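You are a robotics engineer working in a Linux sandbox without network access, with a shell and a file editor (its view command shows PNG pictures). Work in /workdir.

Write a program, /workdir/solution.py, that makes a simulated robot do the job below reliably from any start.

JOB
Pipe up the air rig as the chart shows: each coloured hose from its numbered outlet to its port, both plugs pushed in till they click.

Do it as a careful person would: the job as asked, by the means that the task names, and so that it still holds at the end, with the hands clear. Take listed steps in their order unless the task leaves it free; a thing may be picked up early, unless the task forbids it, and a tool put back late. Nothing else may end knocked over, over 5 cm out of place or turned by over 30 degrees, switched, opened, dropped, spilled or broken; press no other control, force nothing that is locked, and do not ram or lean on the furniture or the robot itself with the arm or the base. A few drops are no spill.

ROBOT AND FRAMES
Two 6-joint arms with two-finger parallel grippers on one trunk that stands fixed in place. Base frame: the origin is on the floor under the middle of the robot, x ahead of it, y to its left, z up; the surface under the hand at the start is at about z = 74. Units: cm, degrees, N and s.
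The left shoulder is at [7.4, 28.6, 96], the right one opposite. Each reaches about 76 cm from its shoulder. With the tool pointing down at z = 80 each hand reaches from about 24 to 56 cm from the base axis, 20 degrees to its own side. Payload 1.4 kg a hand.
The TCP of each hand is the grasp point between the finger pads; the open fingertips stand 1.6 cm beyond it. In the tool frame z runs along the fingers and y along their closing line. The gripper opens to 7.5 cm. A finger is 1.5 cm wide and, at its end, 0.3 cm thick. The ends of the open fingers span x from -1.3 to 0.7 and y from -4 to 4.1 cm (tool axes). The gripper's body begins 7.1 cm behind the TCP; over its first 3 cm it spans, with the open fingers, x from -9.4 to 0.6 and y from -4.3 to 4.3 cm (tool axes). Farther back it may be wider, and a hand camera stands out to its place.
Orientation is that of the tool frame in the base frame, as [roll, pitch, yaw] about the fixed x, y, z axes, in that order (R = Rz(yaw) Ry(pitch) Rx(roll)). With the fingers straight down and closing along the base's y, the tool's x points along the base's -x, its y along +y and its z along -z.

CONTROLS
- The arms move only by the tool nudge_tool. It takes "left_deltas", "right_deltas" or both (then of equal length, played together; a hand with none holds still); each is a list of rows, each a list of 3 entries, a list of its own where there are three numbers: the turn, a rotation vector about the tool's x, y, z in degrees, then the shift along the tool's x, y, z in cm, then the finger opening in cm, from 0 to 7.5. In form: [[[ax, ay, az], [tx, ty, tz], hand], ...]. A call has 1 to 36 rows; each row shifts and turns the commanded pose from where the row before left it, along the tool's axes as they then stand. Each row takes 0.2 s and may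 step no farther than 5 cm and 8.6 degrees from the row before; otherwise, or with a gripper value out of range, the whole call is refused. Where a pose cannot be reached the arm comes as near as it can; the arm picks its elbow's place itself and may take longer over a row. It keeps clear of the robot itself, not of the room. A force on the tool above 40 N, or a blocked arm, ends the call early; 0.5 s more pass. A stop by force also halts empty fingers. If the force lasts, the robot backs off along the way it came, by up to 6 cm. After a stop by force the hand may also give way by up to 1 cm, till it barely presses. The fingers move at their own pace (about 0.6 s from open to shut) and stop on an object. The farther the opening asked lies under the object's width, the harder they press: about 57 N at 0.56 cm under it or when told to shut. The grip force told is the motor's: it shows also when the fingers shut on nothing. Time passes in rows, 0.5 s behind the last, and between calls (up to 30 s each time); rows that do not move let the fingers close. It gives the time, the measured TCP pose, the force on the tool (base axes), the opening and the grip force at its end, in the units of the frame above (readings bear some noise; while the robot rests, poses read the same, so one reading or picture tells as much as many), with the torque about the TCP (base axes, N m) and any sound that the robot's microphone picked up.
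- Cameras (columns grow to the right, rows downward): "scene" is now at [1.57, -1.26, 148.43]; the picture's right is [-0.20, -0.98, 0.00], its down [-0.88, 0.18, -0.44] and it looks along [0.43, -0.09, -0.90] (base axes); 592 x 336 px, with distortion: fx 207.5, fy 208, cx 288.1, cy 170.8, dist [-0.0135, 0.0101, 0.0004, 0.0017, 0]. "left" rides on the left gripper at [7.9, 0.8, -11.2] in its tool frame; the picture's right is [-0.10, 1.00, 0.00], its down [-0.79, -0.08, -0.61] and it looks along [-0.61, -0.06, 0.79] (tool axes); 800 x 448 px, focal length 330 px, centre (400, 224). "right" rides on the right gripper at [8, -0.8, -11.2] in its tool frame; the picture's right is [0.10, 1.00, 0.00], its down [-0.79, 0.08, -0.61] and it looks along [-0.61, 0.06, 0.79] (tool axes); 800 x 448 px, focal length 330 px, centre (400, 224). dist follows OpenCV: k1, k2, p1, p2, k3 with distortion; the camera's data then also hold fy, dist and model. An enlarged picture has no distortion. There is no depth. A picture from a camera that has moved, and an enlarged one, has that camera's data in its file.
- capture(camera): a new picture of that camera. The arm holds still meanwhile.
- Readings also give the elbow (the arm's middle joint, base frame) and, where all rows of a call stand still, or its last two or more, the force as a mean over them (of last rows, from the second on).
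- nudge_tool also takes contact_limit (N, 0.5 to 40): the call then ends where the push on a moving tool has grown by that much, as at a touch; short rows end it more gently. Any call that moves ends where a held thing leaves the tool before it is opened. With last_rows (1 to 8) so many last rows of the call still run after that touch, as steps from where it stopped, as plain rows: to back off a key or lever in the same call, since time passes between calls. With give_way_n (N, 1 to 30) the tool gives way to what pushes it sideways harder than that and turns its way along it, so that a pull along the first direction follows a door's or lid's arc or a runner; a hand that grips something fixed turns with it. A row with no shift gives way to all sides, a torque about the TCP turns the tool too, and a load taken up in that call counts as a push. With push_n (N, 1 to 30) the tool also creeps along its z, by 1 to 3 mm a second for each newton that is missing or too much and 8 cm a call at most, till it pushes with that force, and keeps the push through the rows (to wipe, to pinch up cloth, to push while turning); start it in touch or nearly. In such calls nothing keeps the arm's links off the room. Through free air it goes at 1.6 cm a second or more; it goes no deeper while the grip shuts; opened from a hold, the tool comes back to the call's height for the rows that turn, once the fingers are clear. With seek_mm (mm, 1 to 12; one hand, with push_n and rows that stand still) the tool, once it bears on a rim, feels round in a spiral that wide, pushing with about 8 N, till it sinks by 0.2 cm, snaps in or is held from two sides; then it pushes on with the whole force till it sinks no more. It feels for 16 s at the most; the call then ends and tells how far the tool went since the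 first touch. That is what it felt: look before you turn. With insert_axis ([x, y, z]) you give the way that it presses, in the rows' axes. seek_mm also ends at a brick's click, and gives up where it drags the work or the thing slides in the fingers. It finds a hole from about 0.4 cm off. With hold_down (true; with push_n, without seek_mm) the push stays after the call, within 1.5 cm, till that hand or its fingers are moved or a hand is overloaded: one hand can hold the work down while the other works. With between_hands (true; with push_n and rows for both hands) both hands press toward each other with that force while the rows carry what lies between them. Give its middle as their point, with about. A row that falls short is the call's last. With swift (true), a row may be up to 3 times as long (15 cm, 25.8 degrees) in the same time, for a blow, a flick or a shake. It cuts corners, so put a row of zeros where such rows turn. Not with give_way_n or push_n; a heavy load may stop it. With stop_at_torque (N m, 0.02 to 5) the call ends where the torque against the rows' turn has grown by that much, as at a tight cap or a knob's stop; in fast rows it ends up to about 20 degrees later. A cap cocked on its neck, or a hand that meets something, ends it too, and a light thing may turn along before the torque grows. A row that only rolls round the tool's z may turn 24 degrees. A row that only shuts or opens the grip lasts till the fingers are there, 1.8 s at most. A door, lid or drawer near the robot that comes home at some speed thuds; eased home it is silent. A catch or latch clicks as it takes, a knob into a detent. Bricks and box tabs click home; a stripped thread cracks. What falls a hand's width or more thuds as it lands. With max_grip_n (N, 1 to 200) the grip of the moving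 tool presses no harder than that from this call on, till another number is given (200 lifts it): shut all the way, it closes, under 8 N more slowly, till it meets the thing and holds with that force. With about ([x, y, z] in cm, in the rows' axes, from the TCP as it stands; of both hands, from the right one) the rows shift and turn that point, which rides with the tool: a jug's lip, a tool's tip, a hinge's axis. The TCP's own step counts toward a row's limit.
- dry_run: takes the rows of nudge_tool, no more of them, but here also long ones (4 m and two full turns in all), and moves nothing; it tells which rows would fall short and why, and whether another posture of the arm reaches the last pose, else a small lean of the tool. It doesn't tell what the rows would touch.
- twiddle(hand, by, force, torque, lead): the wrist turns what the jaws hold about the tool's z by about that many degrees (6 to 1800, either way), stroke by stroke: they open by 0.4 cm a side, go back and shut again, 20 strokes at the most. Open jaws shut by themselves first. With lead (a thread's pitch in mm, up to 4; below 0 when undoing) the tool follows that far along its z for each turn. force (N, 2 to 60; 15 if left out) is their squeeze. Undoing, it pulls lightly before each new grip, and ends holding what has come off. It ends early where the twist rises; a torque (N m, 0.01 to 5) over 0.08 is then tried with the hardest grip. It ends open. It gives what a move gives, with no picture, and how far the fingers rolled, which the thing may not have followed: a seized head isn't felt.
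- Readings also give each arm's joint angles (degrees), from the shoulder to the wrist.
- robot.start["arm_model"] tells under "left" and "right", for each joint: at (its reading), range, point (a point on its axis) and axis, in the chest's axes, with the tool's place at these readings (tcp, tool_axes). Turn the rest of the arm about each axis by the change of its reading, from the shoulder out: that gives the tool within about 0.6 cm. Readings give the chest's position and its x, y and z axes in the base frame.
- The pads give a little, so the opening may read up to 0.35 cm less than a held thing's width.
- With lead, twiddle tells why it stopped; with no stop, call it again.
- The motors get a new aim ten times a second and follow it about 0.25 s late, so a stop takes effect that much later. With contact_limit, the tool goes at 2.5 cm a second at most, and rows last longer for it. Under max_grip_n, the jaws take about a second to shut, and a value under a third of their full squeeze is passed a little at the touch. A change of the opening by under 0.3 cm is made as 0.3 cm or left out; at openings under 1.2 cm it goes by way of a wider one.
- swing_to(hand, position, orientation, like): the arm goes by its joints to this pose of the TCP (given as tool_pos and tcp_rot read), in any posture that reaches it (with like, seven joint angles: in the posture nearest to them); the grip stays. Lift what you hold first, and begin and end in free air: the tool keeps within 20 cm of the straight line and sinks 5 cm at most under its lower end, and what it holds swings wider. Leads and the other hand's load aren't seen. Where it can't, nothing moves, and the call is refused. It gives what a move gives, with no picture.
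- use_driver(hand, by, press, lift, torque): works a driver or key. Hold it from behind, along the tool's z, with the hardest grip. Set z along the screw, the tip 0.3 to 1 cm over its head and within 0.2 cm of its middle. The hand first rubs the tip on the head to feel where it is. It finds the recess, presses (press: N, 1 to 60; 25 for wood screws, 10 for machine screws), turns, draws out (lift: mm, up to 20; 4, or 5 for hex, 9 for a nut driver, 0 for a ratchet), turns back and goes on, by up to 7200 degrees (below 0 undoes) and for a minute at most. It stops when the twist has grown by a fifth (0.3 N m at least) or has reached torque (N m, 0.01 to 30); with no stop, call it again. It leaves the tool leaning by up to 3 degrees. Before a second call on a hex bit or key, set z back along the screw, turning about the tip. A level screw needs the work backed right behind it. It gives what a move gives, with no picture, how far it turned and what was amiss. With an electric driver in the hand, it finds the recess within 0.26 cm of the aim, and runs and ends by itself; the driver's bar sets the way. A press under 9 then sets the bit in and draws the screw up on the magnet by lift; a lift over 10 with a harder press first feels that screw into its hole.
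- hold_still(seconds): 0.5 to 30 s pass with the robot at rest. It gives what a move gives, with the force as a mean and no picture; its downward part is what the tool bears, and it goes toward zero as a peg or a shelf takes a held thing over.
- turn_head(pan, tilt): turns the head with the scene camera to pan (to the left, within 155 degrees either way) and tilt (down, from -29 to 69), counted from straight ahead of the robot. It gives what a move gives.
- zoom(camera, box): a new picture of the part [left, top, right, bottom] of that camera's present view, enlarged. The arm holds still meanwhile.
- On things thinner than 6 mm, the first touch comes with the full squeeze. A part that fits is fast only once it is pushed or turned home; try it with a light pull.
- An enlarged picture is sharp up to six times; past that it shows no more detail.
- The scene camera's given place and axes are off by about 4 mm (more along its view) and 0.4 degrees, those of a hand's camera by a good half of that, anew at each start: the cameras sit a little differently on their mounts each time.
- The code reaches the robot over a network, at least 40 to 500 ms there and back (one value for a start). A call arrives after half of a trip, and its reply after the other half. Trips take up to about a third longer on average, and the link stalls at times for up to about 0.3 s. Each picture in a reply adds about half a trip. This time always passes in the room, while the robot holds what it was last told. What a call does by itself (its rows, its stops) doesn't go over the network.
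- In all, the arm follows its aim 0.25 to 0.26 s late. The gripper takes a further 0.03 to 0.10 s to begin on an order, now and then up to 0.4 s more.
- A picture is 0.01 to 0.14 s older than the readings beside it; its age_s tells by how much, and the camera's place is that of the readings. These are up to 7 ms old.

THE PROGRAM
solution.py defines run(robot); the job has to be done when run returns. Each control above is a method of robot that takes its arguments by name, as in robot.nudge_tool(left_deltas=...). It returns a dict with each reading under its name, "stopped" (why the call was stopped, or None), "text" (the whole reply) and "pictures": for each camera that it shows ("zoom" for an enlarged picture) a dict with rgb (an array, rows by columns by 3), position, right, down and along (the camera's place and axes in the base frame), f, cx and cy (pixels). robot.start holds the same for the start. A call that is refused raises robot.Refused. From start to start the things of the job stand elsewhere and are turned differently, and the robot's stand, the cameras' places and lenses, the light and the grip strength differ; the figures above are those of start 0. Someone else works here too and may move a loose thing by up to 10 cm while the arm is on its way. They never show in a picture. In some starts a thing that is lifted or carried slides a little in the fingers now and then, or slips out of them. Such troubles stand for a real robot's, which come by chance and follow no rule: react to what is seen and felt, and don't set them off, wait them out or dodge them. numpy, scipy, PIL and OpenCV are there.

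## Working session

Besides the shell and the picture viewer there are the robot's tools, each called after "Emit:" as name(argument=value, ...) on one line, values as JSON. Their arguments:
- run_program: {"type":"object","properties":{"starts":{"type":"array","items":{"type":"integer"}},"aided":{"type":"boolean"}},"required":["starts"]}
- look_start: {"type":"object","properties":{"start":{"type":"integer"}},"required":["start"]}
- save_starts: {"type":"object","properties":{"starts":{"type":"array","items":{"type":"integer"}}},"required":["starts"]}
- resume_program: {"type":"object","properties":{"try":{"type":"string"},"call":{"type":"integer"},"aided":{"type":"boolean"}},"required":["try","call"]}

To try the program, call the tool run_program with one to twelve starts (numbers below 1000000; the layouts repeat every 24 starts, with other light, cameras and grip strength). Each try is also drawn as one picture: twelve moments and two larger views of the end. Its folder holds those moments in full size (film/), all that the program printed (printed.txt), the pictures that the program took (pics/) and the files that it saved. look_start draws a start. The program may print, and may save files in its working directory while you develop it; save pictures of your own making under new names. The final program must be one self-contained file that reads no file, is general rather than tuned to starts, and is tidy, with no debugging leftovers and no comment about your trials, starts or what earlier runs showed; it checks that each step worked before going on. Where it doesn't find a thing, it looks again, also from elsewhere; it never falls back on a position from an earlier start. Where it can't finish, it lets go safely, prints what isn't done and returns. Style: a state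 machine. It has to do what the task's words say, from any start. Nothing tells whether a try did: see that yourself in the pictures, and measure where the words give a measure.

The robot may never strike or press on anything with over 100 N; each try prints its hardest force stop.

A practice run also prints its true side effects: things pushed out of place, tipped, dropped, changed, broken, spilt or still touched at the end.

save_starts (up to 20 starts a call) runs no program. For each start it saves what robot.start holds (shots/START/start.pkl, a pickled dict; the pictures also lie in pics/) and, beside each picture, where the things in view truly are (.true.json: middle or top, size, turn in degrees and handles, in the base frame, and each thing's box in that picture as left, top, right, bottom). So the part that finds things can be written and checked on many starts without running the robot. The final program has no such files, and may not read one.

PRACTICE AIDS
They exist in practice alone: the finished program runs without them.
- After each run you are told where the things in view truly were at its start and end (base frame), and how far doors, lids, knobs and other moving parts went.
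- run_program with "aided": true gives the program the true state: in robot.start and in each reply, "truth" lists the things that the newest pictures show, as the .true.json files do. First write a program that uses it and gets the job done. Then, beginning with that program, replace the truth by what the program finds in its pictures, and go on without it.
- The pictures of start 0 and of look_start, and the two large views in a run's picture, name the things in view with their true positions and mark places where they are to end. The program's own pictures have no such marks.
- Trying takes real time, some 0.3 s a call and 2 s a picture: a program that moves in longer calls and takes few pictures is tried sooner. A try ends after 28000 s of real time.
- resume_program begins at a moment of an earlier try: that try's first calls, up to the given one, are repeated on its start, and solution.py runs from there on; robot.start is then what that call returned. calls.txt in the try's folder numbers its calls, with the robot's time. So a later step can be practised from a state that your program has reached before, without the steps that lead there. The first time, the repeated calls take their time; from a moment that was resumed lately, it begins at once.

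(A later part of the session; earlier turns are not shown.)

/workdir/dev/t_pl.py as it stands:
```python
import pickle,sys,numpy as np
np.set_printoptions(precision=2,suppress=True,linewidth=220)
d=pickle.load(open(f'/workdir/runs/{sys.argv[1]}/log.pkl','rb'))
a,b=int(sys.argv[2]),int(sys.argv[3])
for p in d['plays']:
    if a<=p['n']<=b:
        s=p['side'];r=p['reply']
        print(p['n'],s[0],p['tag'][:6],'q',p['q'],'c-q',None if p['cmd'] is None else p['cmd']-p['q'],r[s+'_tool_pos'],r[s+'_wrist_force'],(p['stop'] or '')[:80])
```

```bash
cd /workdir; head -24 runs/023_start2/dbg.txt | cut -c1-190; grep -m1 -A45 -B12 'withdraw' runs/023_start2/dbg.txt | cut -c1-170; head -8 runs/023_start0/dbg.txt | cut -c1-250
```

```text
rig [47.87  5.1  -0.69] 2 [array([0.27, 0.1 , 0.03, 0.07, 0.09, 0.16]), array([ 0.06,  0.09,  0.09,  0.18, -0.06,  0.04])]
chart 36 {'blue': ('1', 'LID DOWN'), 'red': ('2', 'LID UP'), 'yellow': ('3', 'SWING OVER'), 'black': ('4', 'CLAMP SHUT'), 'green': ('5', 'SWING HOME')}
  SHOWN [('LID DOWN', None)]
#0 call 53 t 105 n=10 cpu 0.1 left black [43.72 23.76] h-4 t35 o3.0  -> (array([40., 32.]), 0)
  settled 0.09 [ 0.09 -0.02 -0.01]
  SHOWN [('LID DOWN', None)]
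#1 call 84 t 171 n=10 cpu 0.1 left black [42.63 17.55] h-14 t30 o3.0  -> (array([40., 27.]), -15)
  settled 0.11 [ 0.05 -0.05  0.09]
  SHOWN [('LID DOWN', None)]
#2 call 114 t 235 n=10 cpu 0.0 left blue [42.66  4.5 ] h-11 t30 o3.0  -> 1
  settled 0.10 [ 0.06 -0.03  0.07]
  held [-0.21 -0.05  1.43] pitch 0.7 score 0.51 hole [0. 0.] tip [-1.85 -0.    0.03]
  > put_back 127
  SHOWN [('LID DOWN', None)]
#3 call 149 t 310 n=10 cpu 0.0 left blue [42.36  4.57] h-12 t30 o3.0  -> 1
  settled 0.09 [-0.05  0.02  0.07]
  held [-0.19 -0.06  1.44] pitch 1.2 score 0.51 hole [0. 0.] tip [-1.55 -0.17  0.1 ]
  > put_back 162
  SHOWN [('LID DOWN', None)]
#4 call 184 t 385 n=10 cpu 0.0 left blue [41.91  4.48] h-13 t30 o3.0  -> 1
  settled 0.12 [-0.03 -0.1   0.05]
  held [-0.21 -0.03  1.42] pitch 0.5 score 0.50 hole [0. 0.] tip [-1.86 -0.11 -0.04]
  > put_back 196
  SHOWN [('LID DOWN', None)]
  SHOWN [('LID DOWN', None)]
#26 call 981 t 2086 n=10 cpu 0.0 left blue [37.75  8.36] h-36 t30 o3.0  -> 1
  settled 0.13 [ 0.06 -0.06  0.1 ]
  held [-0.25 -0.05  1.47] pitch 1.9 score 0.52 hole [0. 0.] tip [-2.    0.18 -0.2 ]
  > put_back 996
  SHOWN [('LID DOWN', None)]
#27 call 1018 t 2165 n=10 cpu 0.0 left blue [37.36  8.66] h-37 t30 o3.0  -> 1
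  settled 0.30 [-0.18  0.23  0.07]
  held [-0.54 -0.06  1.62] pitch 2.6 score 0.44 hole [-0.1   0.02] tip [-1.53  0.07  0.13]
  settled 0.58 [-0.47  0.26 -0.21]
    F 3 [0.1  0.16 0.29] [-9.3  4.5  1.3]  
    F 12 [0.39 0.24 0.47] [-17.    3.8   0.4]      -> [0.06 0.38 0.28]
  > withdraw 1044
  held [-0.72 -0.05  1.82] pitch 3.8 score 0.48 hole [-0.02 -0.09] tip [-1.67  0.05  0.21]
  settled 0.51 [-0.44  0.19 -0.17]
    F 3 [0.31 0.1  0.54] [-9.1  4.9  1.9]  
    F 12 [0.64 0.33 0.68] [-20.    4.3   2.6]      -> [0.17 0.48 0.4 ]
  > withdraw 1060
  held [-0.73 -0.05  1.85] pitch 3.4 score 0.47 hole [ 0.01 -0.1 ] tip [-1.79  0.05  0.02]
  settled 0.03 [-0.01  0.03 -0.01]
    F 3 [0.34 0.05 0.45] [-11.1   4.    2.3]  
    F 12 [0.66 0.2  0.62] [-16.5   3.2   0.6]      -> [0.28 0.33 0.39]
  > withdraw 1074
  held [-0.69 -0.06  1.82] pitch 3.4 score 0.47 hole [-0.06 -0.1 ] tip [-1.73  0.11 -0.07]
  settled 0.10 [ 0.02 -0.05  0.09]
    F 3 [0.27 0.11 0.47] [-9.6  4.5  2. ]  
    F 12 [0.6  0.34 0.63] [-21.3   6.5   0.9]      -> [0.17 0.44 0.36]
  > withdraw 1090
  held [-0.75 -0.03  1.88] pitch 3.9 score 0.48 hole [-0.07 -0.09] tip [-1.82  0.06 -0.09]
  settled 0.25 [ 0.06 -0.07  0.24]
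    F 3 [ 0.34 -0.01  0.62] [-7.   3.7  1.2]  
    F 12 [0.69 0.23 0.76] [-20.9   4.6   1.4]      -> [0.35 0.31 0.61]
  > withdraw 1106
  > put_back 1107
  SHOWN [('LID DOWN', None)]
#28 call 1129 t 2386 n=10 cpu 0.0 left blue [37.24  8.73] h-34 t30 o3.0  -> 1
  settled 0.27 [-0.22  0.13  0.07]
  held [-0.56 -0.05  1.68] pitch 2.7 score 0.46 hole [-0.01 -0.11] tip [-1.72 -0.04  0.01]
  settled 0.05 [ 0.03 -0.   -0.04]
    F 3 [0.21 0.14 0.33] [-9.6  4.3  0. ]  
    F 12 [0.47 0.24 0.49] [-20.4   4.9   0.5]      -> [0.05 0.37 0.25]
  > withdraw 1154
  held [-0.64 -0.07  1.83] pitch 3.1 score 0.48 hole [ 0.04 -0.07] tip [-1.71  0.01  0.11]
  settled 0.24 [ 0.08 -0.05  0.22]
    F 3 [0.32 0.   0.6 ] [-9.   3.6  1.6]  
    F 12 [0.64 0.18 0.78] [-20.6   3.6   0.2]      -> [0.28 0.3  0.57]
  > withdraw 1170
  held [-0.64 -0.06  1.8 ] pitch 3.1 score 0.48 hole [-0.03 -0.1 ] tip [-1.66  0.14  0.08]
  settled 0.23 [-0.19  0.13 -0.02]
    F 3 [0.3  0.15 0.56] [-8.3  3.1  1.6]  
    F 12 [0.6  0.29 0.68] [-20.4   5.    1.1]      -> [0.33 0.36 0.55]
  > withdraw 1186
  held [-0.59 -0.04  1.73] pitch 2.9 score 0.46 hole [-0.05 -0.09] tip [-1.67 -0.02  0.06]
  settled 0.48 [ 0.1  -0.05  0.46]
    F 3 [0.25 0.22 0.66] [-7.5  4.   2. ]  
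    F 12 [0.56 0.33 0.8 ] [-20.9   7.    1.5]      -> [0.27 0.43 0.65]
  > withdraw 1202
  held [-0.58 -0.03  1.71] pitch 2.9 score 0.46 hole [ 0.1  -0.04] tip [-1.6  -0.22  0.12]
rig [47.81 -4.5  -0.31] 2 [array([ 0.11,  0.08,  0.11, -0.01, -0.15, -0.27]), array([ 0.06, -0.24,  0.02, -0.26,  0.06,  0.03])]
chart 51 {'blue': ('1', 'LID DOWN'), 'red': ('2', 'LID UP'), 'yellow': ('3', 'SWING OVER'), 'black': ('4', 'CLAMP SHUT'), 'green': ('5', 'SWING HOME')}
  SHOWN [('LID DOWN', None)]
#0 call 68 t 108 n=10 cpu 0.1 left black [43.39  2.89] h1 t30 o3.0  -> (array([39., 24.]), 0)
Trouble: the hand has no room
  > recover 70
  SHOWN [('LID DOWN', None)]
#1 call 91 t 141 n=10 cpu 0.1 left black [43.6   2.63] h1 t35 o3.0  -> (array([40., 23.]), 0)
```

```bash
cd /workdir && python dev/t_pl.py 023_start2 0 1300 | grep ' l survey' | grep -E '\[4[67]\.[0-9]+, 4' | cut -c1-150 | awk 'NR%3==0'; python dev/t_pl.py 023_start2 1018 1046 | cut -c1-170; grep -h TEXT runs/023_*/dbg.txt | cut -c1-260 | head -20;  grep -h Trouble runs/023_*/dbg.txt | cut -c1-100 | sort | uniq -c
```

```text
106 l survey q [-16.38  38.91  59.66  73.68  91.3  -18.33] c-q [ 0.16  0.73 -0.68  0.71  0.05  0.36] [46.57, 43.69, 94.51] [-8.3, -1.6, -3.2] 
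210 l survey q [-16.38  39.02  59.62  73.96  91.46 -18.4 ] c-q [ 0.16  0.62 -0.64  0.44 -0.12  0.42] [46.44, 43.76, 94.46] [-9.4, -2.4, -3.4] 
317 l survey q [-16.38  38.58  60.54  73.32  91.31 -18.4 ] c-q [ 0.16  1.06 -1.56  1.08  0.04  0.42] [46.38, 43.7, 94.37] [-9.6, -1.9, -3.8] 
427 l survey q [-16.36  39.32  59.06  74.19  91.3  -18.38] c-q [ 0.14  0.32 -0.08  0.21  0.05  0.41] [46.59, 43.65, 94.48] [-10.2, -2.1, -3.5] 
535 l survey q [-16.38  38.47  60.31  73.57  91.3  -18.4 ] c-q [ 0.16  1.17 -1.33  0.83  0.05  0.42] [46.37, 43.69, 94.55] [-10.5, -3.1, -4.8] 
640 l survey q [-16.38  38.76  59.56  73.99  91.35 -18.57] c-q [ 0.16  0.88 -0.58  0.4  -0.    0.59] [46.47, 43.73, 94.67] [-8.3, -1.4, -2.9] 
752 l survey q [-16.4   38.13  60.83  73.28  91.3  -18.63] c-q [ 0.18  1.51 -1.85  1.12  0.05  0.66] [46.25, 43.84, 94.56] [-7.0, -1.7, -2.5] 
862 l survey q [-16.38  37.96  61.17  72.87  91.34 -18.61] c-q [ 0.16  1.68 -2.19  1.53  0.01  0.64] [46.36, 43.67, 94.54] [-8.8, -2.8, -2.9] 
1010 l survey q [-16.41  37.9   60.31  73.91  91.3  -18.83] c-q [ 0.19  1.74 -1.32  0.49  0.05  0.85] [46.19, 43.85, 94.96] [-8.8, -2.0, -3.8] 
1019 r take_p q [-32.16  -5.38 116.47  64.22  87.46 -34.38] c-q [-0.16  0.26 -0.75 -0.4  -0.55 -0.38] [24.4, -43.75, 94.75] [-1.2, 1.6, -1.5] 
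1020 l take_p q [ 34.96  19.35 131.11  -2.17  92.44  -3.24] c-q [ 0.16  1.89 -0.24 -1.3  -0.62  0.23] [36.81, 9.62, 79.85] [0.4, 0.2, 3.0] 
1022 l take_p q [ 35.39  23.08 131.12  -7.23  92.44  -2.31] c-q [ 0.53  1.89 -0.99 -0.58 -0.54  0.6 ] [37.3, 8.75, 78.35] [-1.1, 3.1, 2.9] 
1023 l take_p q [ 35.5   24.38 131.05  -7.36  92.44  -2.33] c-q [ 0.48  1.86 -1.14 -0.84 -0.8   0.62] [37.0, 8.86, 77.59] [-1.8, 3.0, 2.4] 
1024 l take_p q [ 35.5   25.68 132.11 -10.43  92.45  -2.32] c-q [-0.09  2.02 -0.49 -0.61 -0.34  0.38] [37.08, 8.99, 76.82] [0.3, -0.5, 4.0] 
1025 l take_p q [ 35.5   26.67 132.01 -10.81  92.45  -2.25] c-q [-0.09  2.43 -1.23 -0.6  -0.81  0.32] [36.95, 8.99, 76.31] [-3.6, 3.7, 6.7] 
1026 l take_p q [ 35.5   26.73 131.88 -10.64  92.45  -2.28] c-q [-0.09  2.67 -1.7  -0.77 -0.92  0.35] [36.97, 9.0, 76.3] [-7.2, 5.2, 7.1] 
1027 l take_p q [ 35.42  26.81 131.64 -10.29  92.45  -2.42] c-q [-0.39  2.6  -1.95 -1.24 -1.03  0.48] [37.05, 9.1, 76.29] [-7.7, 4.2, 8.0] 
1028 l take_p q [ 35.42  27.14 131.24 -10.48  91.87  -2.23] c-q None [37.14, 8.76, 76.27] [-6.1, 3.3, 4.9] 
1029 l carry q [ 30.17  25.8  122.78   3.02 106.43  23.44] c-q [-0.16  1.87 -1.06 -0.47  0.27  0.74] [41.36, 12.87, 79.11] [-1.4, -0.2, 4.2] 
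1030 l align q [ 29.77  27.01 121.29   3.26 106.43  23.65] c-q [-0.53  2.14 -2.18  1.    0.79  0.88] [42.06, 12.94, 78.96] [-6.0, 3.4, 0.8] 
1031 l align q [ 29.57  27.51 120.29   3.64 106.47  23.7 ] c-q [-0.46  2.04 -2.04  0.97  0.84  0.82] [42.5, 12.92, 79.04] [-6.0, 2.8, 2.0] 
1032 l align q [ 29.57  27.26 119.98   3.8  106.56  23.81] c-q [ 0.48 -0.68 -1.82  0.81  0.75  0.72] [42.64, 12.67, 79.33] [0.4, 1.7, -5.1] 
1034 l push q [ 28.78  28.54 116.31   8.53 105.82  23.9 ] c-q [-0.58  2.05 -2.1   0.99 -1.06  0.94] [43.08, 12.9, 79.48] [-6.3, 2.1, 0.9] 
1035 l push q [ 28.65  29.87 114.72   9.09 105.46  24.46] c-q [-0.72  2.03 -2.    0.86 -1.06  0.7 ] [43.5, 12.61, 79.21] [-6.1, 1.9, 0.6] 
1036 l push q [ 28.29  30.13 114.38   9.25 105.17  24.07] c-q [-0.5   1.89 -1.82  0.7  -0.77 -0.2 ] [43.66, 12.76, 79.16] [-4.9, 1.6, 1.3] 
1037 l push q [ 28.29  29.5  114.27   9.27 105.22  24.01] c-q [ 0.6  -0.38 -1.74 -0.91  0.88 -0.14] [43.83, 12.53, 79.66] [0.7, 0.7, -3.4] 
1038 l push q [ 28.44  29.57 114.21   9.06 105.54  24.19] c-q [ 0.63  1.28 -1.69 -0.94  0.75  0.44] [43.91, 12.46, 79.67] [-2.8, 2.8, 0.2] 
1039 l push q [ 28.47  29.63 115.28   8.81 105.54  24.16] c-q [ 0.64  1.61 -0.37 -0.69 -0.8   0.47] [43.29, 12.67, 79.16] [1.4, 0.1, 1.5] 
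1040 l push q [ 28.52  29.63 115.34   8.76 105.54  24.2 ] c-q [ 0.59  1.94 -1.6   0.9  -0.9   0.42] [43.26, 12.65, 79.14] [-3.3, 3.1, 0.9] 
1041 l push q [ 27.98  30.05 113.73   8.94 105.39  23.83] c-q [-0.58  1.86 -2.05  0.18 -0.54 -0.46] [44.3, 12.76, 79.56] [-7.4, 2.6, 1.6] 
1042 l push q [ 27.98  30.11 113.48   9.21 105.39  23.8 ] c-q [-0.23  1.64 -2.52 -2.57  0.67  0.05] [44.35, 12.75, 79.61] [-9.3, 4.5, 1.3] 
1043 l push q [ 27.81  30.09 113.23   9.08 105.59  23.7 ] c-q [ -1.25   0.66  -5.08 -13.76   4.23   0.19] [44.66, 12.9, 79.77] [-17.0, 3.8, 0.4] 
1044 l push q [ 27.81  30.08 113.4    9.64 105.52  23.87] c-q [ 0.    0.02 -0.17 -0.56  0.07 -0.17] [44.22, 12.73, 79.61] [5.1, -3.0, -2.4] 
1045 l withdr q [ 29.25  27.4  118.46   7.91 105.55  24.85] c-q [ 0.66 -0.35 -0.26 -0.65  0.69  0.73] [42.04, 12.78, 79.34] [7.2, -3.0, -2.6] 
1046 l align q [ 29.53  27.55 118.36   7.88 106.01  25.1 ] c-q [ 0.56  1.23 -1.39 -0.61  0.49  0.75] [42.05, 12.69, 79.31] [-1.8, 2.2, 0.7] 
  TEXT 652 let_go nudge_tool [] stopped in row 1 (left hand): the force on the tool passed its limit at 40 N (the readings are from after the 
  TEXT 1403 seat nudge_tool [] stopped in row 11 (left hand): the force on the tool passed its limit at 40 N (the readings are from after the
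  TEXT 1569 let_go nudge_tool [] stopped in row 1 (left hand): the force on the tool passed its limit at 40 N (the readings are from after the 
  TEXT 2246 seat nudge_tool [] stopped in row 11 (left hand): the force on the tool passed its limit at 40 N (the readings are from after the
     29 Trouble: the fingers have no room
      4 Trouble: the hand has no room
```

```bash
cd /workdir; ls; wc -l src/*.py dev/*.py; cat src/10_core.py
```

```text
dev
pics
runs
shots
solution.py
src
src_ctx3
start0
v
   328 src/10_core.py
   212 src/20_rig.py
    79 src/25_chart.py
   147 src/30_plug.py
   255 src/40_bench.py
   123 src/50_hand.py
   162 src/60_plan.py
   375 src/70_job.py
    80 dev/base.py
    24 dev/exp_fric.py
    23 dev/exp_geo.py
    15 dev/exp_scene.py
    10 dev/exp_survey.py
    13 dev/fric.py
    21 dev/fric2.py
    38 dev/geo1.py
    69 dev/geo2.py
    32 dev/geo3.py
    97 dev/hook.py
    25 dev/lay.py
    34 dev/load.py
     7 dev/maps.py
    19 dev/reach.py
    16 dev/sheet.py
    32 dev/t_cal.py
    22 dev/t_cal2.py
     6 dev/t_ch0.py
    24 dev/t_ch1.py
     5 dev/t_ch2.py
    19 dev/t_fric.py
    31 dev/t_geom.py
    18 dev/t_grip.py
    24 dev/t_held.py
    11 dev/t_m2.py
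    36 dev/t_model.py
    38 dev/t_obs.py
     8 dev/t_pl.py
    26 dev/t_plan.py
    10 dev/t_plug.py
    14 dev/t_spot.py
  2528 total
"""Pipes up the air rig as its chart shows.

Units are cm, degrees and N; places are in the base frame unless said otherwise.
"""
import itertools
from collections import Counter, namedtuple

import cv2
import numpy as np
from scipy.optimize import linear_sum_assignment
from scipy.spatial.transform import Rotation

TABLE = 74.0
BENCH_TINT = np.array([1.05, 1.02, 0.93])
UP = np.array([0.0, 0.0, 1.0])
SIDES = {"left": 1, "right": -1}


class Trouble(Exception):
    """A step did not work; the state machine decides how to go on."""


# ---------------------------------------------------------------- geometry

def turn(vector):
    """The rotation matrix of a rotation vector in degrees."""
    return cv2.Rodrigues(np.radians(np.asarray(vector, float)))[0]


def turn_vector(matrix):
    return Rotation.from_matrix(matrix).as_rotvec(degrees=True)


def unit(vector):
    return vector / (np.linalg.norm(vector, axis=-1, keepdims=True) + 1e-12)


def wrap(angle):
    return (angle + 180.0) % 360.0 - 180.0


def level(heading):
    """The level unit vector with this heading."""
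    return np.array([np.cos(np.radians(heading)), np.sin(np.radians(heading)), 0.0])


def heading_of(vector):
    return np.degrees(np.arctan2(vector[1], vector[0]))


def frame(heading, pitch=0.0):
    """Axes whose x has this heading and rises by this pitch."""
    return turn([0, 0, heading]) @ turn([0, -pitch, 0])


def hand_axes(heading, tilt):
    """Tool axes with the fingers down, leaning forward by tilt, and the camera behind."""
    return frame(heading, tilt) @ np.diag([-1.0, 1.0, -1.0])


def poses_between(start, end, step, angle):
    """Evenly spaced poses after start, up to and with end."""
    swing = turn_vector(start[1].T @ end[1])
    shift = end[0] - start[0]
    count = max(1, int(np.ceil(max(np.linalg.norm(shift) / step, np.linalg.norm(swing) / angle))))
    return [(start[0] + shift * k / count, start[1] @ turn(swing * k / count)) for k in range(1, count + 1)]


class Chain:
    """The kinematics of one arm."""
    JOINTS = [0, 1, 3, 4, 5, 6]

    def __init__(self, start, side):
        model = start["arm_model"][side]
        chest = np.array(start["chest position"], float)
        self.side = side
        self.at = np.array(model["at"], float)[self.JOINTS]
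        self.range = np.array(model["range"], float)[self.JOINTS]
        self.axes = unit(np.array(model["axis"], float)[self.JOINTS])
        self.points = np.array(model["point"], float)[self.JOINTS] + chest
        self.tcp = np.array(model["tcp"], float) + chest
        self.tool = Rotation.from_matrix(np.array(model["tool_axes"], float).T).as_matrix()

    def links(self, q):
        """The tool's place and axes, and every joint's axis and a point on it."""
        rotation, shift = np.eye(3), np.zeros(3)
        axes, points = np.empty((6, 3)), np.empty((6, 3))
        for j in range(6):
            axes[j], points[j] = rotation @ self.axes[j], rotation @ self.points[j] + shift
            rotation = rotation @ turn(self.axes[j] * (q[j] - self.at[j]))
            shift = points[j] - rotation @ self.points[j]
        return rotation @ self.tcp + shift, rotation @ self.tool, axes, points

    def pose(self, q):
        return self.links(q)[:2]

    def solve(self, pose, seed=None, margin=0.0):
        """The joint angles of a pose, or None where the arm does not reach it."""
        if seed is None:
            swing = -SIDES[self.side] * heading_of(pose[0] - self.points[0])
            seed = [swing, 45, 90, 40, 90, swing]
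        q = np.array(seed, float)
        for _ in range(25):
            place, rotation, axes, points = self.links(q)
            error = np.r_[pose[0] - place, 20 * np.radians(turn_vector(pose[1] @ rotation.T))]
            if np.abs(error).max() < 1e-3:
                inside = (q >= self.range[:, 0] + margin) & (q <= self.range[:, 1] - margin)
                return q if inside.all() else None
            jacobian = np.vstack([np.cross(axes, place - points).T, 20 * axes.T])
            change = np.linalg.solve(jacobian.T @ jacobian + 1e-3 * np.eye(6), jacobian.T @ error)
            q += np.degrees(change) * min(1.0, 0.35 / np.abs(change).max())
        return None


# ---------------------------------------------------------------- arms

class Arm:
    """One arm: its calibration, its last command, and moves that allow for joint friction."""
    STIFFNESS = np.array([80.0, 80.0, 70.0, 10.0, 10.0, 10.0])  # N m per radian
    BACKLASH = np.array([0.16, 0.0, 0.0, 0.0, 0.17, 0.0])  # either way, in the joints that bear no weight

    def __init__(self, robot, side):
        self.robot, self.side = robot, side
        self.chain = Chain(robot.start, side)
        self.offset = np.zeros(6)  # true joint angles less read ones
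        self.mount = np.zeros(6)  # true camera turn and shift against the given ones
        self.base = np.zeros(3)  # true place of the whole arm against the given one
        self.q = np.array(robot.start[side + "_joint angles"], float)[Chain.JOINTS]
        self.opening = 7.5
        self.gains = np.ones(3)  # take the colour cast out of its pictures
        self.other = None
        self.adrift = False  # whether a stop has moved the commanded pose
        self.read(robot.start)
        self.aim = self.read_pose

    def read(self, reply, via=()):
        """Takes the readings of a reply, after a move by way of these joint angles."""
        self.reply = reply
        place, angles = reply[self.side + "_tool_pos"], reply[self.side + "_tcp_rot"]
        self.read_pose = np.array(place, float), Rotation.from_euler("xyz", angles, degrees=True).as_matrix()
        rough = np.array(reply[self.side + "_joint angles"], float)[Chain.JOINTS]
        fine = self.chain.solve(self.read_pose, rough, margin=-5)
        for motors in [*via, rough if fine is None or np.abs(fine - rough).max() > 0.5 else fine]:
            self.q = np.clip(self.q, motors - self.BACKLASH, motors + self.BACKLASH)
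        self.width = reply[self.side + "_width"]
        self.force = np.array(reply[self.side + "_wrist_force"], float)

    def links(self, q):
        """The tool's true place and axes, and the joints' axes and places, at these joint readings."""
        place, tool, axes, points = self.chain.links(q + self.offset)
        return place + self.base, tool, axes, points + self.base

    @property
    def pose(self):
        return self.links(self.q)[:2]

    def reaches(self, pose, elbow=30.0):
        """Whether the arm takes this pose with room to spare in every joint and its elbow bent."""
        q = self.chain.solve((pose[0] - self.base, pose[1]), margin=6.0)
        return q is not None and q[2] > elbow

    def joints_for(self, pose):
        """The joint readings at which the tool truly has this pose."""
        for seed in (self.q + self.offset, None):
            q = self.chain.solve((pose[0] - self.base, pose[1]), seed)
            if q is not None:
                return q - self.offset
        raise Trouble("a pose is out of reach")

    def strain(self, q, point, force):
        """How far the commands must lead the joints for a point of the tool to push with a force."""
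        place, tool, axes, points = self.links(q)
        return np.degrees(np.cross(axes, (place + tool @ point - points) / 100) @ force / self.STIFFNESS)

    def anchor(self):
        """After a stop of either arm, which shifts the commands of both, commands the pose where this one stands."""
        if self.adrift:
            self.aim = self.read_pose
            try:
                self.read(self.robot.swing_to(
                    hand=self.side, position=list(self.reply[self.side + "_tool_pos"]),
                    orientation=list(self.reply[self.side + "_tcp_rot"]), like=list(self.reply[self.side + "_joint angles"])))
            except self.robot.Refused:
                return
            self.adrift = bool(self.reply["stopped"])

    def play(self, commands, opening=None, still=2, via=()):
        """Runs through joint commands; gives the reason of a stop, or None."""
        self.anchor()
        if opening is not None:
            self.opening = opening
        steps, last = [], self.aim
        for q in commands:
            steps += poses_between(last, self.chain.pose(q), 4.9, 8.5)
            last = steps[-1]
        steps += [last] * still
        for first in range(0, len(steps), 36):
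            rows = []
            for place, axes in steps[first:first + 36]:
                rows.append([turn_vector(self.aim[1].T @ axes).tolist(),
                             (self.aim[1].T @ (place - self.aim[0])).tolist(), float(self.opening)])
                self.aim = place, axes
            self.read(self.robot.nudge_tool(**{self.side + "_deltas": rows}), via)
            if self.reply["stopped"]:
                self.aim = self.read_pose
                self.adrift = self.other.adrift = True
                return self.reply["stopped"]
        return None

    @property
    def command(self):
        """The joint angles that the motors were last told."""
        q = self.chain.solve(self.aim, self.q, -10)
        return self.q if q is None else q

    def lag(self, q):
        """How far friction and play keep each joint behind a moving command; the shoulder's grows with its load."""
        span = np.linalg.norm((self.chain.pose(q)[0] - self.chain.points[0])[:2])
        return np.array([0.38, 0.027 * span, 0.8, 0.85, 0.7, 0.5]) + self.BACKLASH

    def move(self, *poses, opening=None, step=3.5):
        """Goes through the poses, along straight lines where the joints allow it."""
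        path = [self.q]
        for pose in poses:
            first, last, start = path[-1], self.joints_for(pose), self.links(path[-1])[:2]
            count = len(poses_between(start, pose, step, 2 * step))
            for share in np.arange(1, count + 1) / count:
                blend = first + share * (last - first) + self.offset
                place = start[0] + share * (pose[0] - start[0]) - self.base
                straight = self.chain.solve((place, self.chain.pose(blend)[1]), blend)
                path.append((blend if straight is None else straight) - self.offset)
        commands = [q + 0.85 * self.lag(q) * np.clip((q - before) / 0.2, -1, 1) for before, q in zip(path, path[1:])]
        stopped = self.play(commands, opening, via=path[1:-1])
        if stopped:
            raise Trouble("a move was stopped: " + stopped)

    def settle(self, pose, point=np.zeros(3), within=0.08, tries=5):
        """Creeps on until a point of the tool is where the pose puts it; gives the error left."""
        for attempt in range(tries + 1):
            place, axes = self.pose
            error = np.linalg.norm(place + axes @ point - pose[0] - pose[1] @ point)
            if attempt == tries or (error < within and np.linalg.norm(turn_vector(axes.T @ pose[1])) < 0.8):
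                return error
            command, way, lag = self.command, self.joints_for(pose) - self.q, self.lag(self.q)
            lead = np.maximum((command - self.q) * np.sign(way), 0.8 * lag)
            moving = np.abs(way) > [0.04, 0.04, 0.05, 0.1, 0.1, 0.2]
            goal = np.where(moving, self.q + 0.9 * way + np.sign(way) * np.minimum(lead, 2.2 * lag), command)
            stopped = self.play([(command + goal) / 2, goal], still=3)
            if stopped:
                raise Trouble("a move was stopped: " + stopped)

    def look(self, box=None):
        """A picture from this hand's camera, enlarged if a box is given."""
        if box is None:
            return View(self, self.robot.capture(camera=self.side)["pictures"][self.side])
        return View(self, self.robot.zoom(camera=self.side, box=[int(round(b)) for b in box])["pictures"]["zoom"])


class View:
    """A picture from a hand camera, placed by the arm's present calibration."""

    def __init__(self, arm, picture):
        self.arm, self.q, self.opening = arm, arm.q.copy(), arm.width
        self.rgb = np.ascontiguousarray(picture["rgb"], np.uint8)
        self.smooth = self.labels = self.rig_labels = None
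        self.f, self.centre = float(picture["f"]), np.array([picture["cx"], picture["cy"]], float) - 0.5
        place, axes = arm.read_pose
        given = Rotation.from_matrix(np.array([picture[k] for k in ("right", "down", "along")], float).T)
        self.given = axes.T @ (np.array(picture["position"], float) - place), axes.T @ given.as_matrix()
        self.slack = np.zeros(6)  # this picture's own share of the joint errors
        self.place_camera()

    def place_camera(self):
        self.tool = self.arm.links(self.q + self.slack)[:2]
        self.position = self.tool[0] + self.tool[1] @ (self.given[0] + self.given[1] @ self.arm.mount[3:])
        self.axes = self.tool[1] @ self.given[1] @ turn(self.arm.mount[:3])

    @property
    def colours(self):
        """The picture from 0 to 1, without its colour cast and with less grain."""
        if self.smooth is None:
            self.smooth = cv2.GaussianBlur(np.float32(self.rgb * self.arm.gains / 255), (0, 0), 0.6)
        return self.smooth

    def sample(self, pixels, picture=None):
        """The picture's values at a two-dimensional array of pixels."""
        picture = self.colours if picture is None else picture
        return cv2.remap(picture, np.float32(pixels), None, cv2.INTER_LINEAR, borderMode=cv2.BORDER_REPLICATE)

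    def balance(self):
        """Sets the camera's gains by the bench top, which fills the near half of this picture."""
        bench = np.median(self.rgb[:170, 100:700].reshape(-1, 3), axis=0)
        self.arm.gains = BENCH_TINT * bench.mean() / bench
        self.smooth = None

    def slopes(self, points):
        """How the pixels of points change with the arm's offsets, mount and base, and with the points."""
        local = (points - self.position) @ self.axes
        by_local = np.zeros((len(points), 2, 3))
        by_local[:, 0, 0] = by_local[:, 1, 1] = self.f / local[:, 2]
        by_local[:, :, 2] = -self.f * local[:, :2] / local[:, 2:] ** 2
        by_point = by_local @ self.axes.T
        _, _, axes, pivots = self.arm.links(self.q)
        axes, pivots = np.vstack([axes, self.axes.T]), np.vstack([pivots, [self.position] * 3])
        swings = np.cross(axes, points[:, None] - pivots) * np.pi / 180
        shifts = np.broadcast_to(np.vstack([self.axes.T, np.eye(3)]), (len(points), 6, 3))
        return -np.einsum("nij,nkj->nik", by_point, np.hstack([swings, shifts])).reshape(-1, 15), by_point

    def depth(self, points):
        return (points - self.position) @ self.axes[:, 2]

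    def project(self, points):
        local = (points - self.position) @ self.axes
        return self.f * local[..., :2] / np.maximum(local[..., 2:], 0.5) + self.centre

    def rays(self, pixels):
        flat = (np.asarray(pixels, float) - self.centre) / self.f
        return np.concatenate([flat, np.ones_like(flat[..., :1])], axis=-1) @ self.axes.T

    def on_level(self, pixels, height):
        """Where the rays of pixels meet a level plane."""
        rays = self.rays(pixels)
        return self.position + rays * (height - self.position[2]) / np.minimum(rays[..., 2:], -1e-3)

    def holds(self, pixels, border=0):
        size = np.array(self.rgb.shape[1::-1])
        return ((pixels >= border) & (pixels <= size - 1 - border)).all(axis=-1)
```

```bash
cd /workdir; cat src/70_job.py
```

```text
# ---------------------------------------------------------------- the job

class Job:
    """The state machine: each state is a method that gives the next one."""
    MOST_ROUNDS = 70  # moves and recoveries in all
    MOST_TRIES = 5  # at a socket with one grasp
    # y (to the arm's own side), x, z and tilt of the hand's looks for the rig, and of those in reserve
    SEARCH = ((38, 42, 94, 10), (18, 42, 94, 15), (14, 27, 94, 5), (0, 40, 89, 28))
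    WIDER_SEARCH = ((25, 30, 98, 25), (5, 30, 98, 25), (-5, 28, 92, 20), (12, 36, 90, 35))
    STATIONS = ((-2, 38), (-12, 22), (-26, 24), (-26, -2), (-12, 2), (-12, -18), (-26, -26), (-2, -38))  # rig axes

    def __init__(self, robot):
        self.robot = robot
        left, right = Arm(robot, "left"), Arm(robot, "right")
        left.other, right.other = right, left
        self.arms = {"left": left, "right": right}
        self.rig = Rig(self.arms)
        self.calibrated = set()
        self.chart = {}  # the two sockets of each colour
        self.filled = {}  # the colour in each socket that has its plug
        self.clicked = set()
        self.left_in = Counter()  # how often a plug was let go in a socket without a click
        self.failures = []  # places where a grasp did not work
        self.rounds = self.tries = 0
        self.busy = None  # the arm that is over the bench
        self.bench = self.move = self.held = self.hole = None

    def run(self):
        state = self.find_rig
        while state:
            try:
                state = state()
            except (Trouble, self.robot.Refused) as trouble:
                print("Trouble:", trouble)
                state = self.recover

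    # ---- getting about

    def travel(self, arm, pose, opening=None, height=None):
        arm.move(*([pose] if self.rig.place is None else route(arm, self.rig, arm.pose, pose, height)), opening=opening)

    def park(self, arm):
        self.travel(arm, (np.array([24.0, 44.0 * SIDES[arm.side], 95.0]), hand_axes(0, 5)), 7.5)

    def go(self, arm, pose, opening=None):
        """Brings an arm to a pose, once the other one is out of the way."""
        if self.busy is arm.other:
            self.park(arm.other)
        self.busy = arm
        self.travel(arm, pose, opening)

    def look_from(self, arm, place, heading, tilt):
        self.go(arm, within_reach(arm, (np.array(place, float), hand_axes(heading, tilt))), 7.5)
        return arm.look()

    # ---- finding things

    def find_rig(self):
        """Finds the rig with each hand's camera and calibrates that arm on it."""
        for arm in self.arms.values():
            self.park(arm)
        for side in sorted(set(SIDES) - self.calibrated):
            arm, sign, views, first = self.arms[side], SIDES[side], [], None
            for search in (self.SEARCH, self.WIDER_SEARCH):
                if first is None:
                    views += [self.look_from(arm, (x, y * sign, z), 0, tilt) for y, x, z, tilt in search]
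                    views[0].balance()
                    first = next(filter(self.rig.find, sorted(views, key=lambda view: -len(ring_blobs(view)))), None)
            if first is None:
                print("The", side, "hand's camera does not find the rig.")
                return self.finish
            self.rig.measure_fingertips(views)
            for view in sorted(views, key=lambda view: np.linalg.norm(view.q - first.q))[1:]:
                self.rig.add(view, reach=1.5)
            for y, heading, tilt in ((20, -30, 30), (-3, 15, 25), (10, 0, 30)):
                place = self.rig.place[0] - 11, y * sign, 87 if heading else 84
                self.rig.add(self.look_from(arm, place, heading * sign, tilt), reach=1.5)
            self.calibrated.add(side)
        return self.read_chart

    def read_chart(self):
        """Looks at the chart until two views read the same."""
        readings = []
        for back, height, tilt in ((-7, 104, 46), (-12, 107, 42), (-4, 102, 50)):
            for side, across, heading in (("right", -2, 8), ("left", 9, -8), ("left", 15, -15), ("right", -8, 12)):
                x, y, _ = self.rig.point([back, across, 0])
                chart = chart_in(self.look_from(self.arms[side], (x, y, height), heading, tilt), self.rig)
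                if chart in readings:
                    self.chart = chart
                    return self.survey
                readings += [chart] if chart else []
        print("The chart cannot be read.")
        return self.finish

    def survey(self):
        """Looks over the bench and the sockets."""
        if self.rounds >= self.MOST_ROUNDS:
            return self.finish
        stations, views = [self.rig.point([u, v, 0]) for u, v in self.STATIONS], []
        for arm in sorted(self.arms.values(), key=lambda arm: arm is not self.busy):
            own = [place for place in stations if (place[1] > 0) == (arm.side == "left")]
            for x, y, _ in sorted(own, key=lambda place: abs(place[1]), reverse=arm is not self.busy):
                place = np.array([max(x, 25), y, 94])
                tilt = next((tilt for tilt in (0, 5, 10) if arm.reaches((place, hand_axes(0, tilt)))), 15)
                views.append(self.look_from(arm, place, 0, tilt))
                label_view(views[-1], self.rig)
        self.views = views
        for colour, names in self.chart.items():
            for name in names:
                if self.left_in[name] and name not in self.filled and plug_shown(views, self.rig, name, colour):
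                    if self.left_in[name] <= 2:
                        return self.plan_retake(name, colour)
                    self.filled[name] = colour
        loose = Counter(colour for colour, names in self.chart.items() for name in names if name not in self.filled)
        if not loose:
            return self.finish
        self.bench = Bench(self.rig, views, loose, self.filled)
        self.bench.guess_hidden(loose, self.filled)
        return self.choose

    def choose(self):
        self.rounds += 1
        self.move = Planner(self.rig, self.bench, self.chart, self.filled, self.failures).next_move()
        if self.move:
            return self.take_hose if self.move.grasp.by_hose else self.take_plug
        if not self.failures:
            return self.finish
        self.failures.clear()
        return self.survey

    # ---- taking and laying down

    def hover(self, place, heading):
        """Looks from just above a grasp; gives what that view shows of the bench."""
        arm, plug, grasp = self.move[:3]
        self.go(arm, shifted(grip_pose(place, heading, grasp.tilt), 3.5 * UP), grasp.opening)
        view = arm.look()
        label_view(view, self.rig)
        return Bench(self.rig, [view], {plug.colour: 2}, self.filled)

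    def shut_on(self, pose, opening, narrowest, widest):
        """Goes down to a pose and shuts the fingers there on something of such a width."""
        arm = self.move.arm
        if not hand_fits(self.rig, pose):
            raise Trouble("the hand has no room")
        arm.move(shifted(pose, 1.6 * UP), opening=opening)
        arm.settle(shifted(pose, 1.4 * UP), GRIP, 0.2, 2)
        arm.move(shifted(pose, 0.2 * UP), step=0.7)
        arm.settle(pose, GRIP, 0.12, 3)
        arm.play([], 0.0, still=5)
        if not narrowest < arm.width < widest:
            raise Trouble("the fingers shut on %.1f cm" % arm.width)
        self.tries = 0

    def grip_plug(self, plug, pose, opening):
        """Takes a plug by its sleeve, and notes how it sits in the fingers."""
        self.shut_on(pose, opening, 1.0, 1.4)
        place, tool = self.move.arm.pose
        along = unit(tool.T @ plug.axes[:, 0] * [1, 0, 1])
        left = np.array([0, np.sign(tool[:, 1] @ plug.axes[:, 1]), 0])
        self.held = Plug(plug.colour, (plug.place - place) @ tool * [1, 0, 1], np.c_[along, left, np.cross(along, left)])

    def take_plug(self):
        plug, grasp = self.move[1:3]
        swing = grasp.heading - plug.heading
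        self.failures.append(grasp.place)
        for _ in range(2):
            expected, bench = plug, self.hover(plug.place, plug.heading + swing)
            plug = min(bench.plugs, key=lambda plug: np.linalg.norm(plug.place - expected.place), default=None)
            if plug is None or np.linalg.norm(plug.place - expected.place) > 2.5 or abs(wrap(plug.heading - expected.heading)) > 35:
                raise Trouble("the plug is not where it was")
            if np.linalg.norm(plug.place - expected.place) < 1.2:
                break
        room = bench.room(plug, bench.hose_at(plug))
        opening = finger_opening(bench, room, plug.place, plug.heading + swing, PLUG_OPENINGS)
        if opening is None:
            raise Trouble("the fingers have no room")
        self.grip_plug(plug, grip_pose(plug.place, plug.heading + swing, grasp.tilt), opening)
        self.failures.pop()
        return self.carry if self.move.socket else self.lay

    def take_hose(self):
        plug, grasp = self.move[1:3]
        self.failures.append(grasp.place)
        bench = self.hover(grasp.place, grasp.heading)
        stretch = bench.stretch_at(plug.colour, grasp.place, grasp.heading)
        if stretch is None or abs(wrap(stretch[1] - grasp.heading)) > 35:
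            raise Trouble("the hose is not where it was")
        place, heading, cells = stretch
        opening = finger_opening(bench, bench.room(passed=cells), place, heading, HOSE_OPENINGS)
        if opening is None:
            raise Trouble("the fingers have no room")
        self.shut_on(grip_pose(place, heading, grasp.tilt, 0.0), opening, 0.12, 0.7)
        self.held = plug
        return self.draw_clear

    def draw_clear(self):
        """Draws a hose that lies beside the rig outward, so that its plugs do not catch on the rig's corner."""
        arm = self.move.arm
        depth, across, _ = self.rig.local(arm.pose[0])
        if depth > -4:
            outward = np.sign(across) * 8 * self.rig.axes[:, 1] - 2 * self.rig.axes[:, 0]
            arm.move(shifted(arm.pose, 2 * UP), within_reach(arm, shifted(arm.pose, 2 * UP + outward)), step=1.5)
        return self.lay

    def lay(self):
        """Lays what is held on its spot."""
        arm, _, grasp, _, spot = self.move
        pose = grip_pose(*spot, grasp.tilt, 0.25)
        self.travel(arm, shifted(pose, 2.5 * UP), height=DRAG if grasp.by_hose else None)
        arm.move(shifted(pose, 0.5 * UP), step=0.7)
        arm.settle(pose, GRIP, 0.25, 2)
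        return self.let_go

    def put_back(self):
        """Gives up a plug for now: it goes back to where it lay."""
        self.hole = None
        self.move = self.move._replace(socket=None, spot=self.move.grasp[:2])
        return self.lay

    def let_go(self):
        arm = self.busy
        if self.hole is not None and self.move.socket not in self.filled:
            self.left_in[self.move.socket] += 1
        self.held = self.hole = None
        arm.play([], max(2.6, arm.opening), still=4)
        arm.move(within_reach(arm, shifted(arm.pose, 5 * UP)), step=1.5)
        return self.survey if self.chart else self.find_rig

    # ---- plugging in

    def entry(self, depth):
        """The hand's pose with the held plug's tip so deep in the socket."""
        return placing(self.held, self.hole + (depth - TIP) * self.rig.axes[:, 0], self.rig.axes)

    def tip(self):
        """Where the held plug's tip is from the socket's mouth: inward, to the left and up."""
        place, tool = self.move.arm.pose
        return (place + tool @ self.held.point(TIP) - self.hole) @ self.rig.axes

    def press(self, force, rows, still=3):
        """Pushes the held plug along the socket's axis, building the force up over some rows; says if it clicked."""
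        arm = self.move.arm
        arm.anchor()
        before = arm.command
        target = arm.joints_for(self.entry(max(self.tip()[0], 0) + 0.15 * np.sign(force)))
        command = target + np.clip((target - arm.q) / 0.3, -1, 1) * arm.lag(target)
        command += arm.strain(target, self.held.place, force * self.rig.axes[:, 0])
        arm.play([before + (command - before) * (k + 1) / rows for k in range(rows)], still=still)
        if arm.width < 0.8:
            raise Trouble("the plug has left the fingers")
        return "snap" in arm.reply["text"]

    def shove(self, force, rows):
        """Presses and slackens again; says if the plug clicked."""
        arm = self.move.arm
        clicked = self.press(force, rows)
        arm.play([arm.q])
        return clicked or "snap" in arm.reply["text"]

    def carry(self):
        hole = self.rig.socket(self.move.socket)
        self.travel(self.move.arm, placing(self.held, hole - (TIP + 2.2) * self.rig.axes[:, 0], self.rig.axes))
        self.hole = hole
        return self.align

    def align(self):
        """Brings the plug's tip before its socket, by what the hand's camera shows of both."""
        arm = self.move.arm
        for _ in range(3):
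            arm.settle(self.entry(-1.7), self.held.point(TIP), 0.15, 3)
            view = arm.look(HAND_ZOOM)
            self.held = fit_held(view, self.held)
            if self.held.score < 0.2 or not hand_fits(self.rig, self.entry(1.4)):
                return self.put_back
            seen, score = find_hole(view, self.rig, self.move.socket, self.held)
            if score > 0.6:
                self.hole = seen
                if np.linalg.norm(self.tip()[1:]) < 0.35:
                    break
        self.sight = unit(self.held.point(TIP) - (view.position - view.tool[0]) @ view.tool[1])
        return self.push

    def push(self):
        """Feels the tip into the socket. Where it meets the rim instead, that tells how far from the camera it is."""
        arm = self.move.arm
        arm.move(self.entry(-0.7), step=0.6)
        arm.settle(self.entry(-0.45), self.held.point(TIP), 0.06, 6)
        for force in (1, 3):
            self.press(force, 1, 2)
        touch = self.tip()[0]
        if self.shove(12, 4):
            return self.check
        depth = self.tip()[0]
        if depth > min(touch + 0.3, 0.8):
            return self.seat
        self.held.place = self.held.place - self.sight * np.clip(depth - 0.15, -0.6, 0.6) / (self.sight @ self.held.axes[:, 0])
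        return self.withdraw

    def seat(self):
        """Pushes a plug that has found its socket home."""
        for force in (21, 23, 25):
            if self.shove(force, 8):
                return self.check
        return self.withdraw

    def check(self):
        """Tries the plug that has clicked with a light pull."""
        depth = self.tip()[0]
        self.shove(-4, 3)
        if self.tip()[0] < depth - 0.7:
            return self.withdraw
        self.filled[self.move.socket] = self.held.colour
        self.clicked.add(self.move.socket)
        print("The", self.held.colour, "plug has clicked into", self.move.socket)
        return self.let_go

    def withdraw(self):
        """Draws the plug back from its socket for another try; one that sticks stays there for now."""
        self.tries += 1
        if self.tip()[0] > 0.7:
            self.shove(-9, 6)
            if self.tip()[0] > 0.5:
                return self.let_go
        self.move.arm.move(self.entry(-1.7), step=0.8)
        return self.align if self.tries < self.MOST_TRIES else self.put_back

    def plan_retake(self, name, colour):
        self.rounds += 1
        self.left_in[name] += 1
        inward = self.rig.axes[:, 0]
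        plug = Plug(colour, self.rig.socket(name) - 1.8 * inward, self.rig.axes)
        grasp = Grasp(plug.place - 12 * inward, plug.heading, PLUG_TILTS[0], 2.6, False)
        self.move = Move(arms_for(self.rig, name)[0], plug, grasp, name, None)
        return self.retake

    def retake(self):
        """Takes hold again of a plug that sits in its socket without having clicked."""
        arm, plug, grasp, name, _ = self.move
        pose = socket_pose(self.rig, name)
        self.go(arm, shifted(pose, 3.5 * UP), grasp.opening)
        self.grip_plug(plug, pose, grasp.opening)
        self.hole = arm.pose[0] + arm.pose[1] @ self.held.point(1.8)
        return self.seat

    # ---- ending

    def recover(self):
        """After trouble: puts a held plug back where it lay, or lets go, and then looks again."""
        self.rounds += 1
        if self.rounds > self.MOST_ROUNDS + 6:
            return self.report
        for arm in self.arms.values():
            arm.adrift = True
        if self.busy is None:
            return self.find_rig
        if self.held and self.move.socket and self.busy.width > 0.8 and (self.hole is None or self.tip()[0] < -0.5):
            return self.put_back
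        return self.let_go

    def finish(self):
        self.rounds = max(self.rounds, self.MOST_ROUNDS)
        for arm in self.arms.values():
            self.park(arm)
        return self.report

    def report(self):
        missing = [name for name in Rig.SOCKETS if name not in self.clicked]
        print("Not done: no plug has clicked into " + ", ".join(missing) if missing else "All hoses are plugged in.")


def run(robot):
    Job(robot).run()
```

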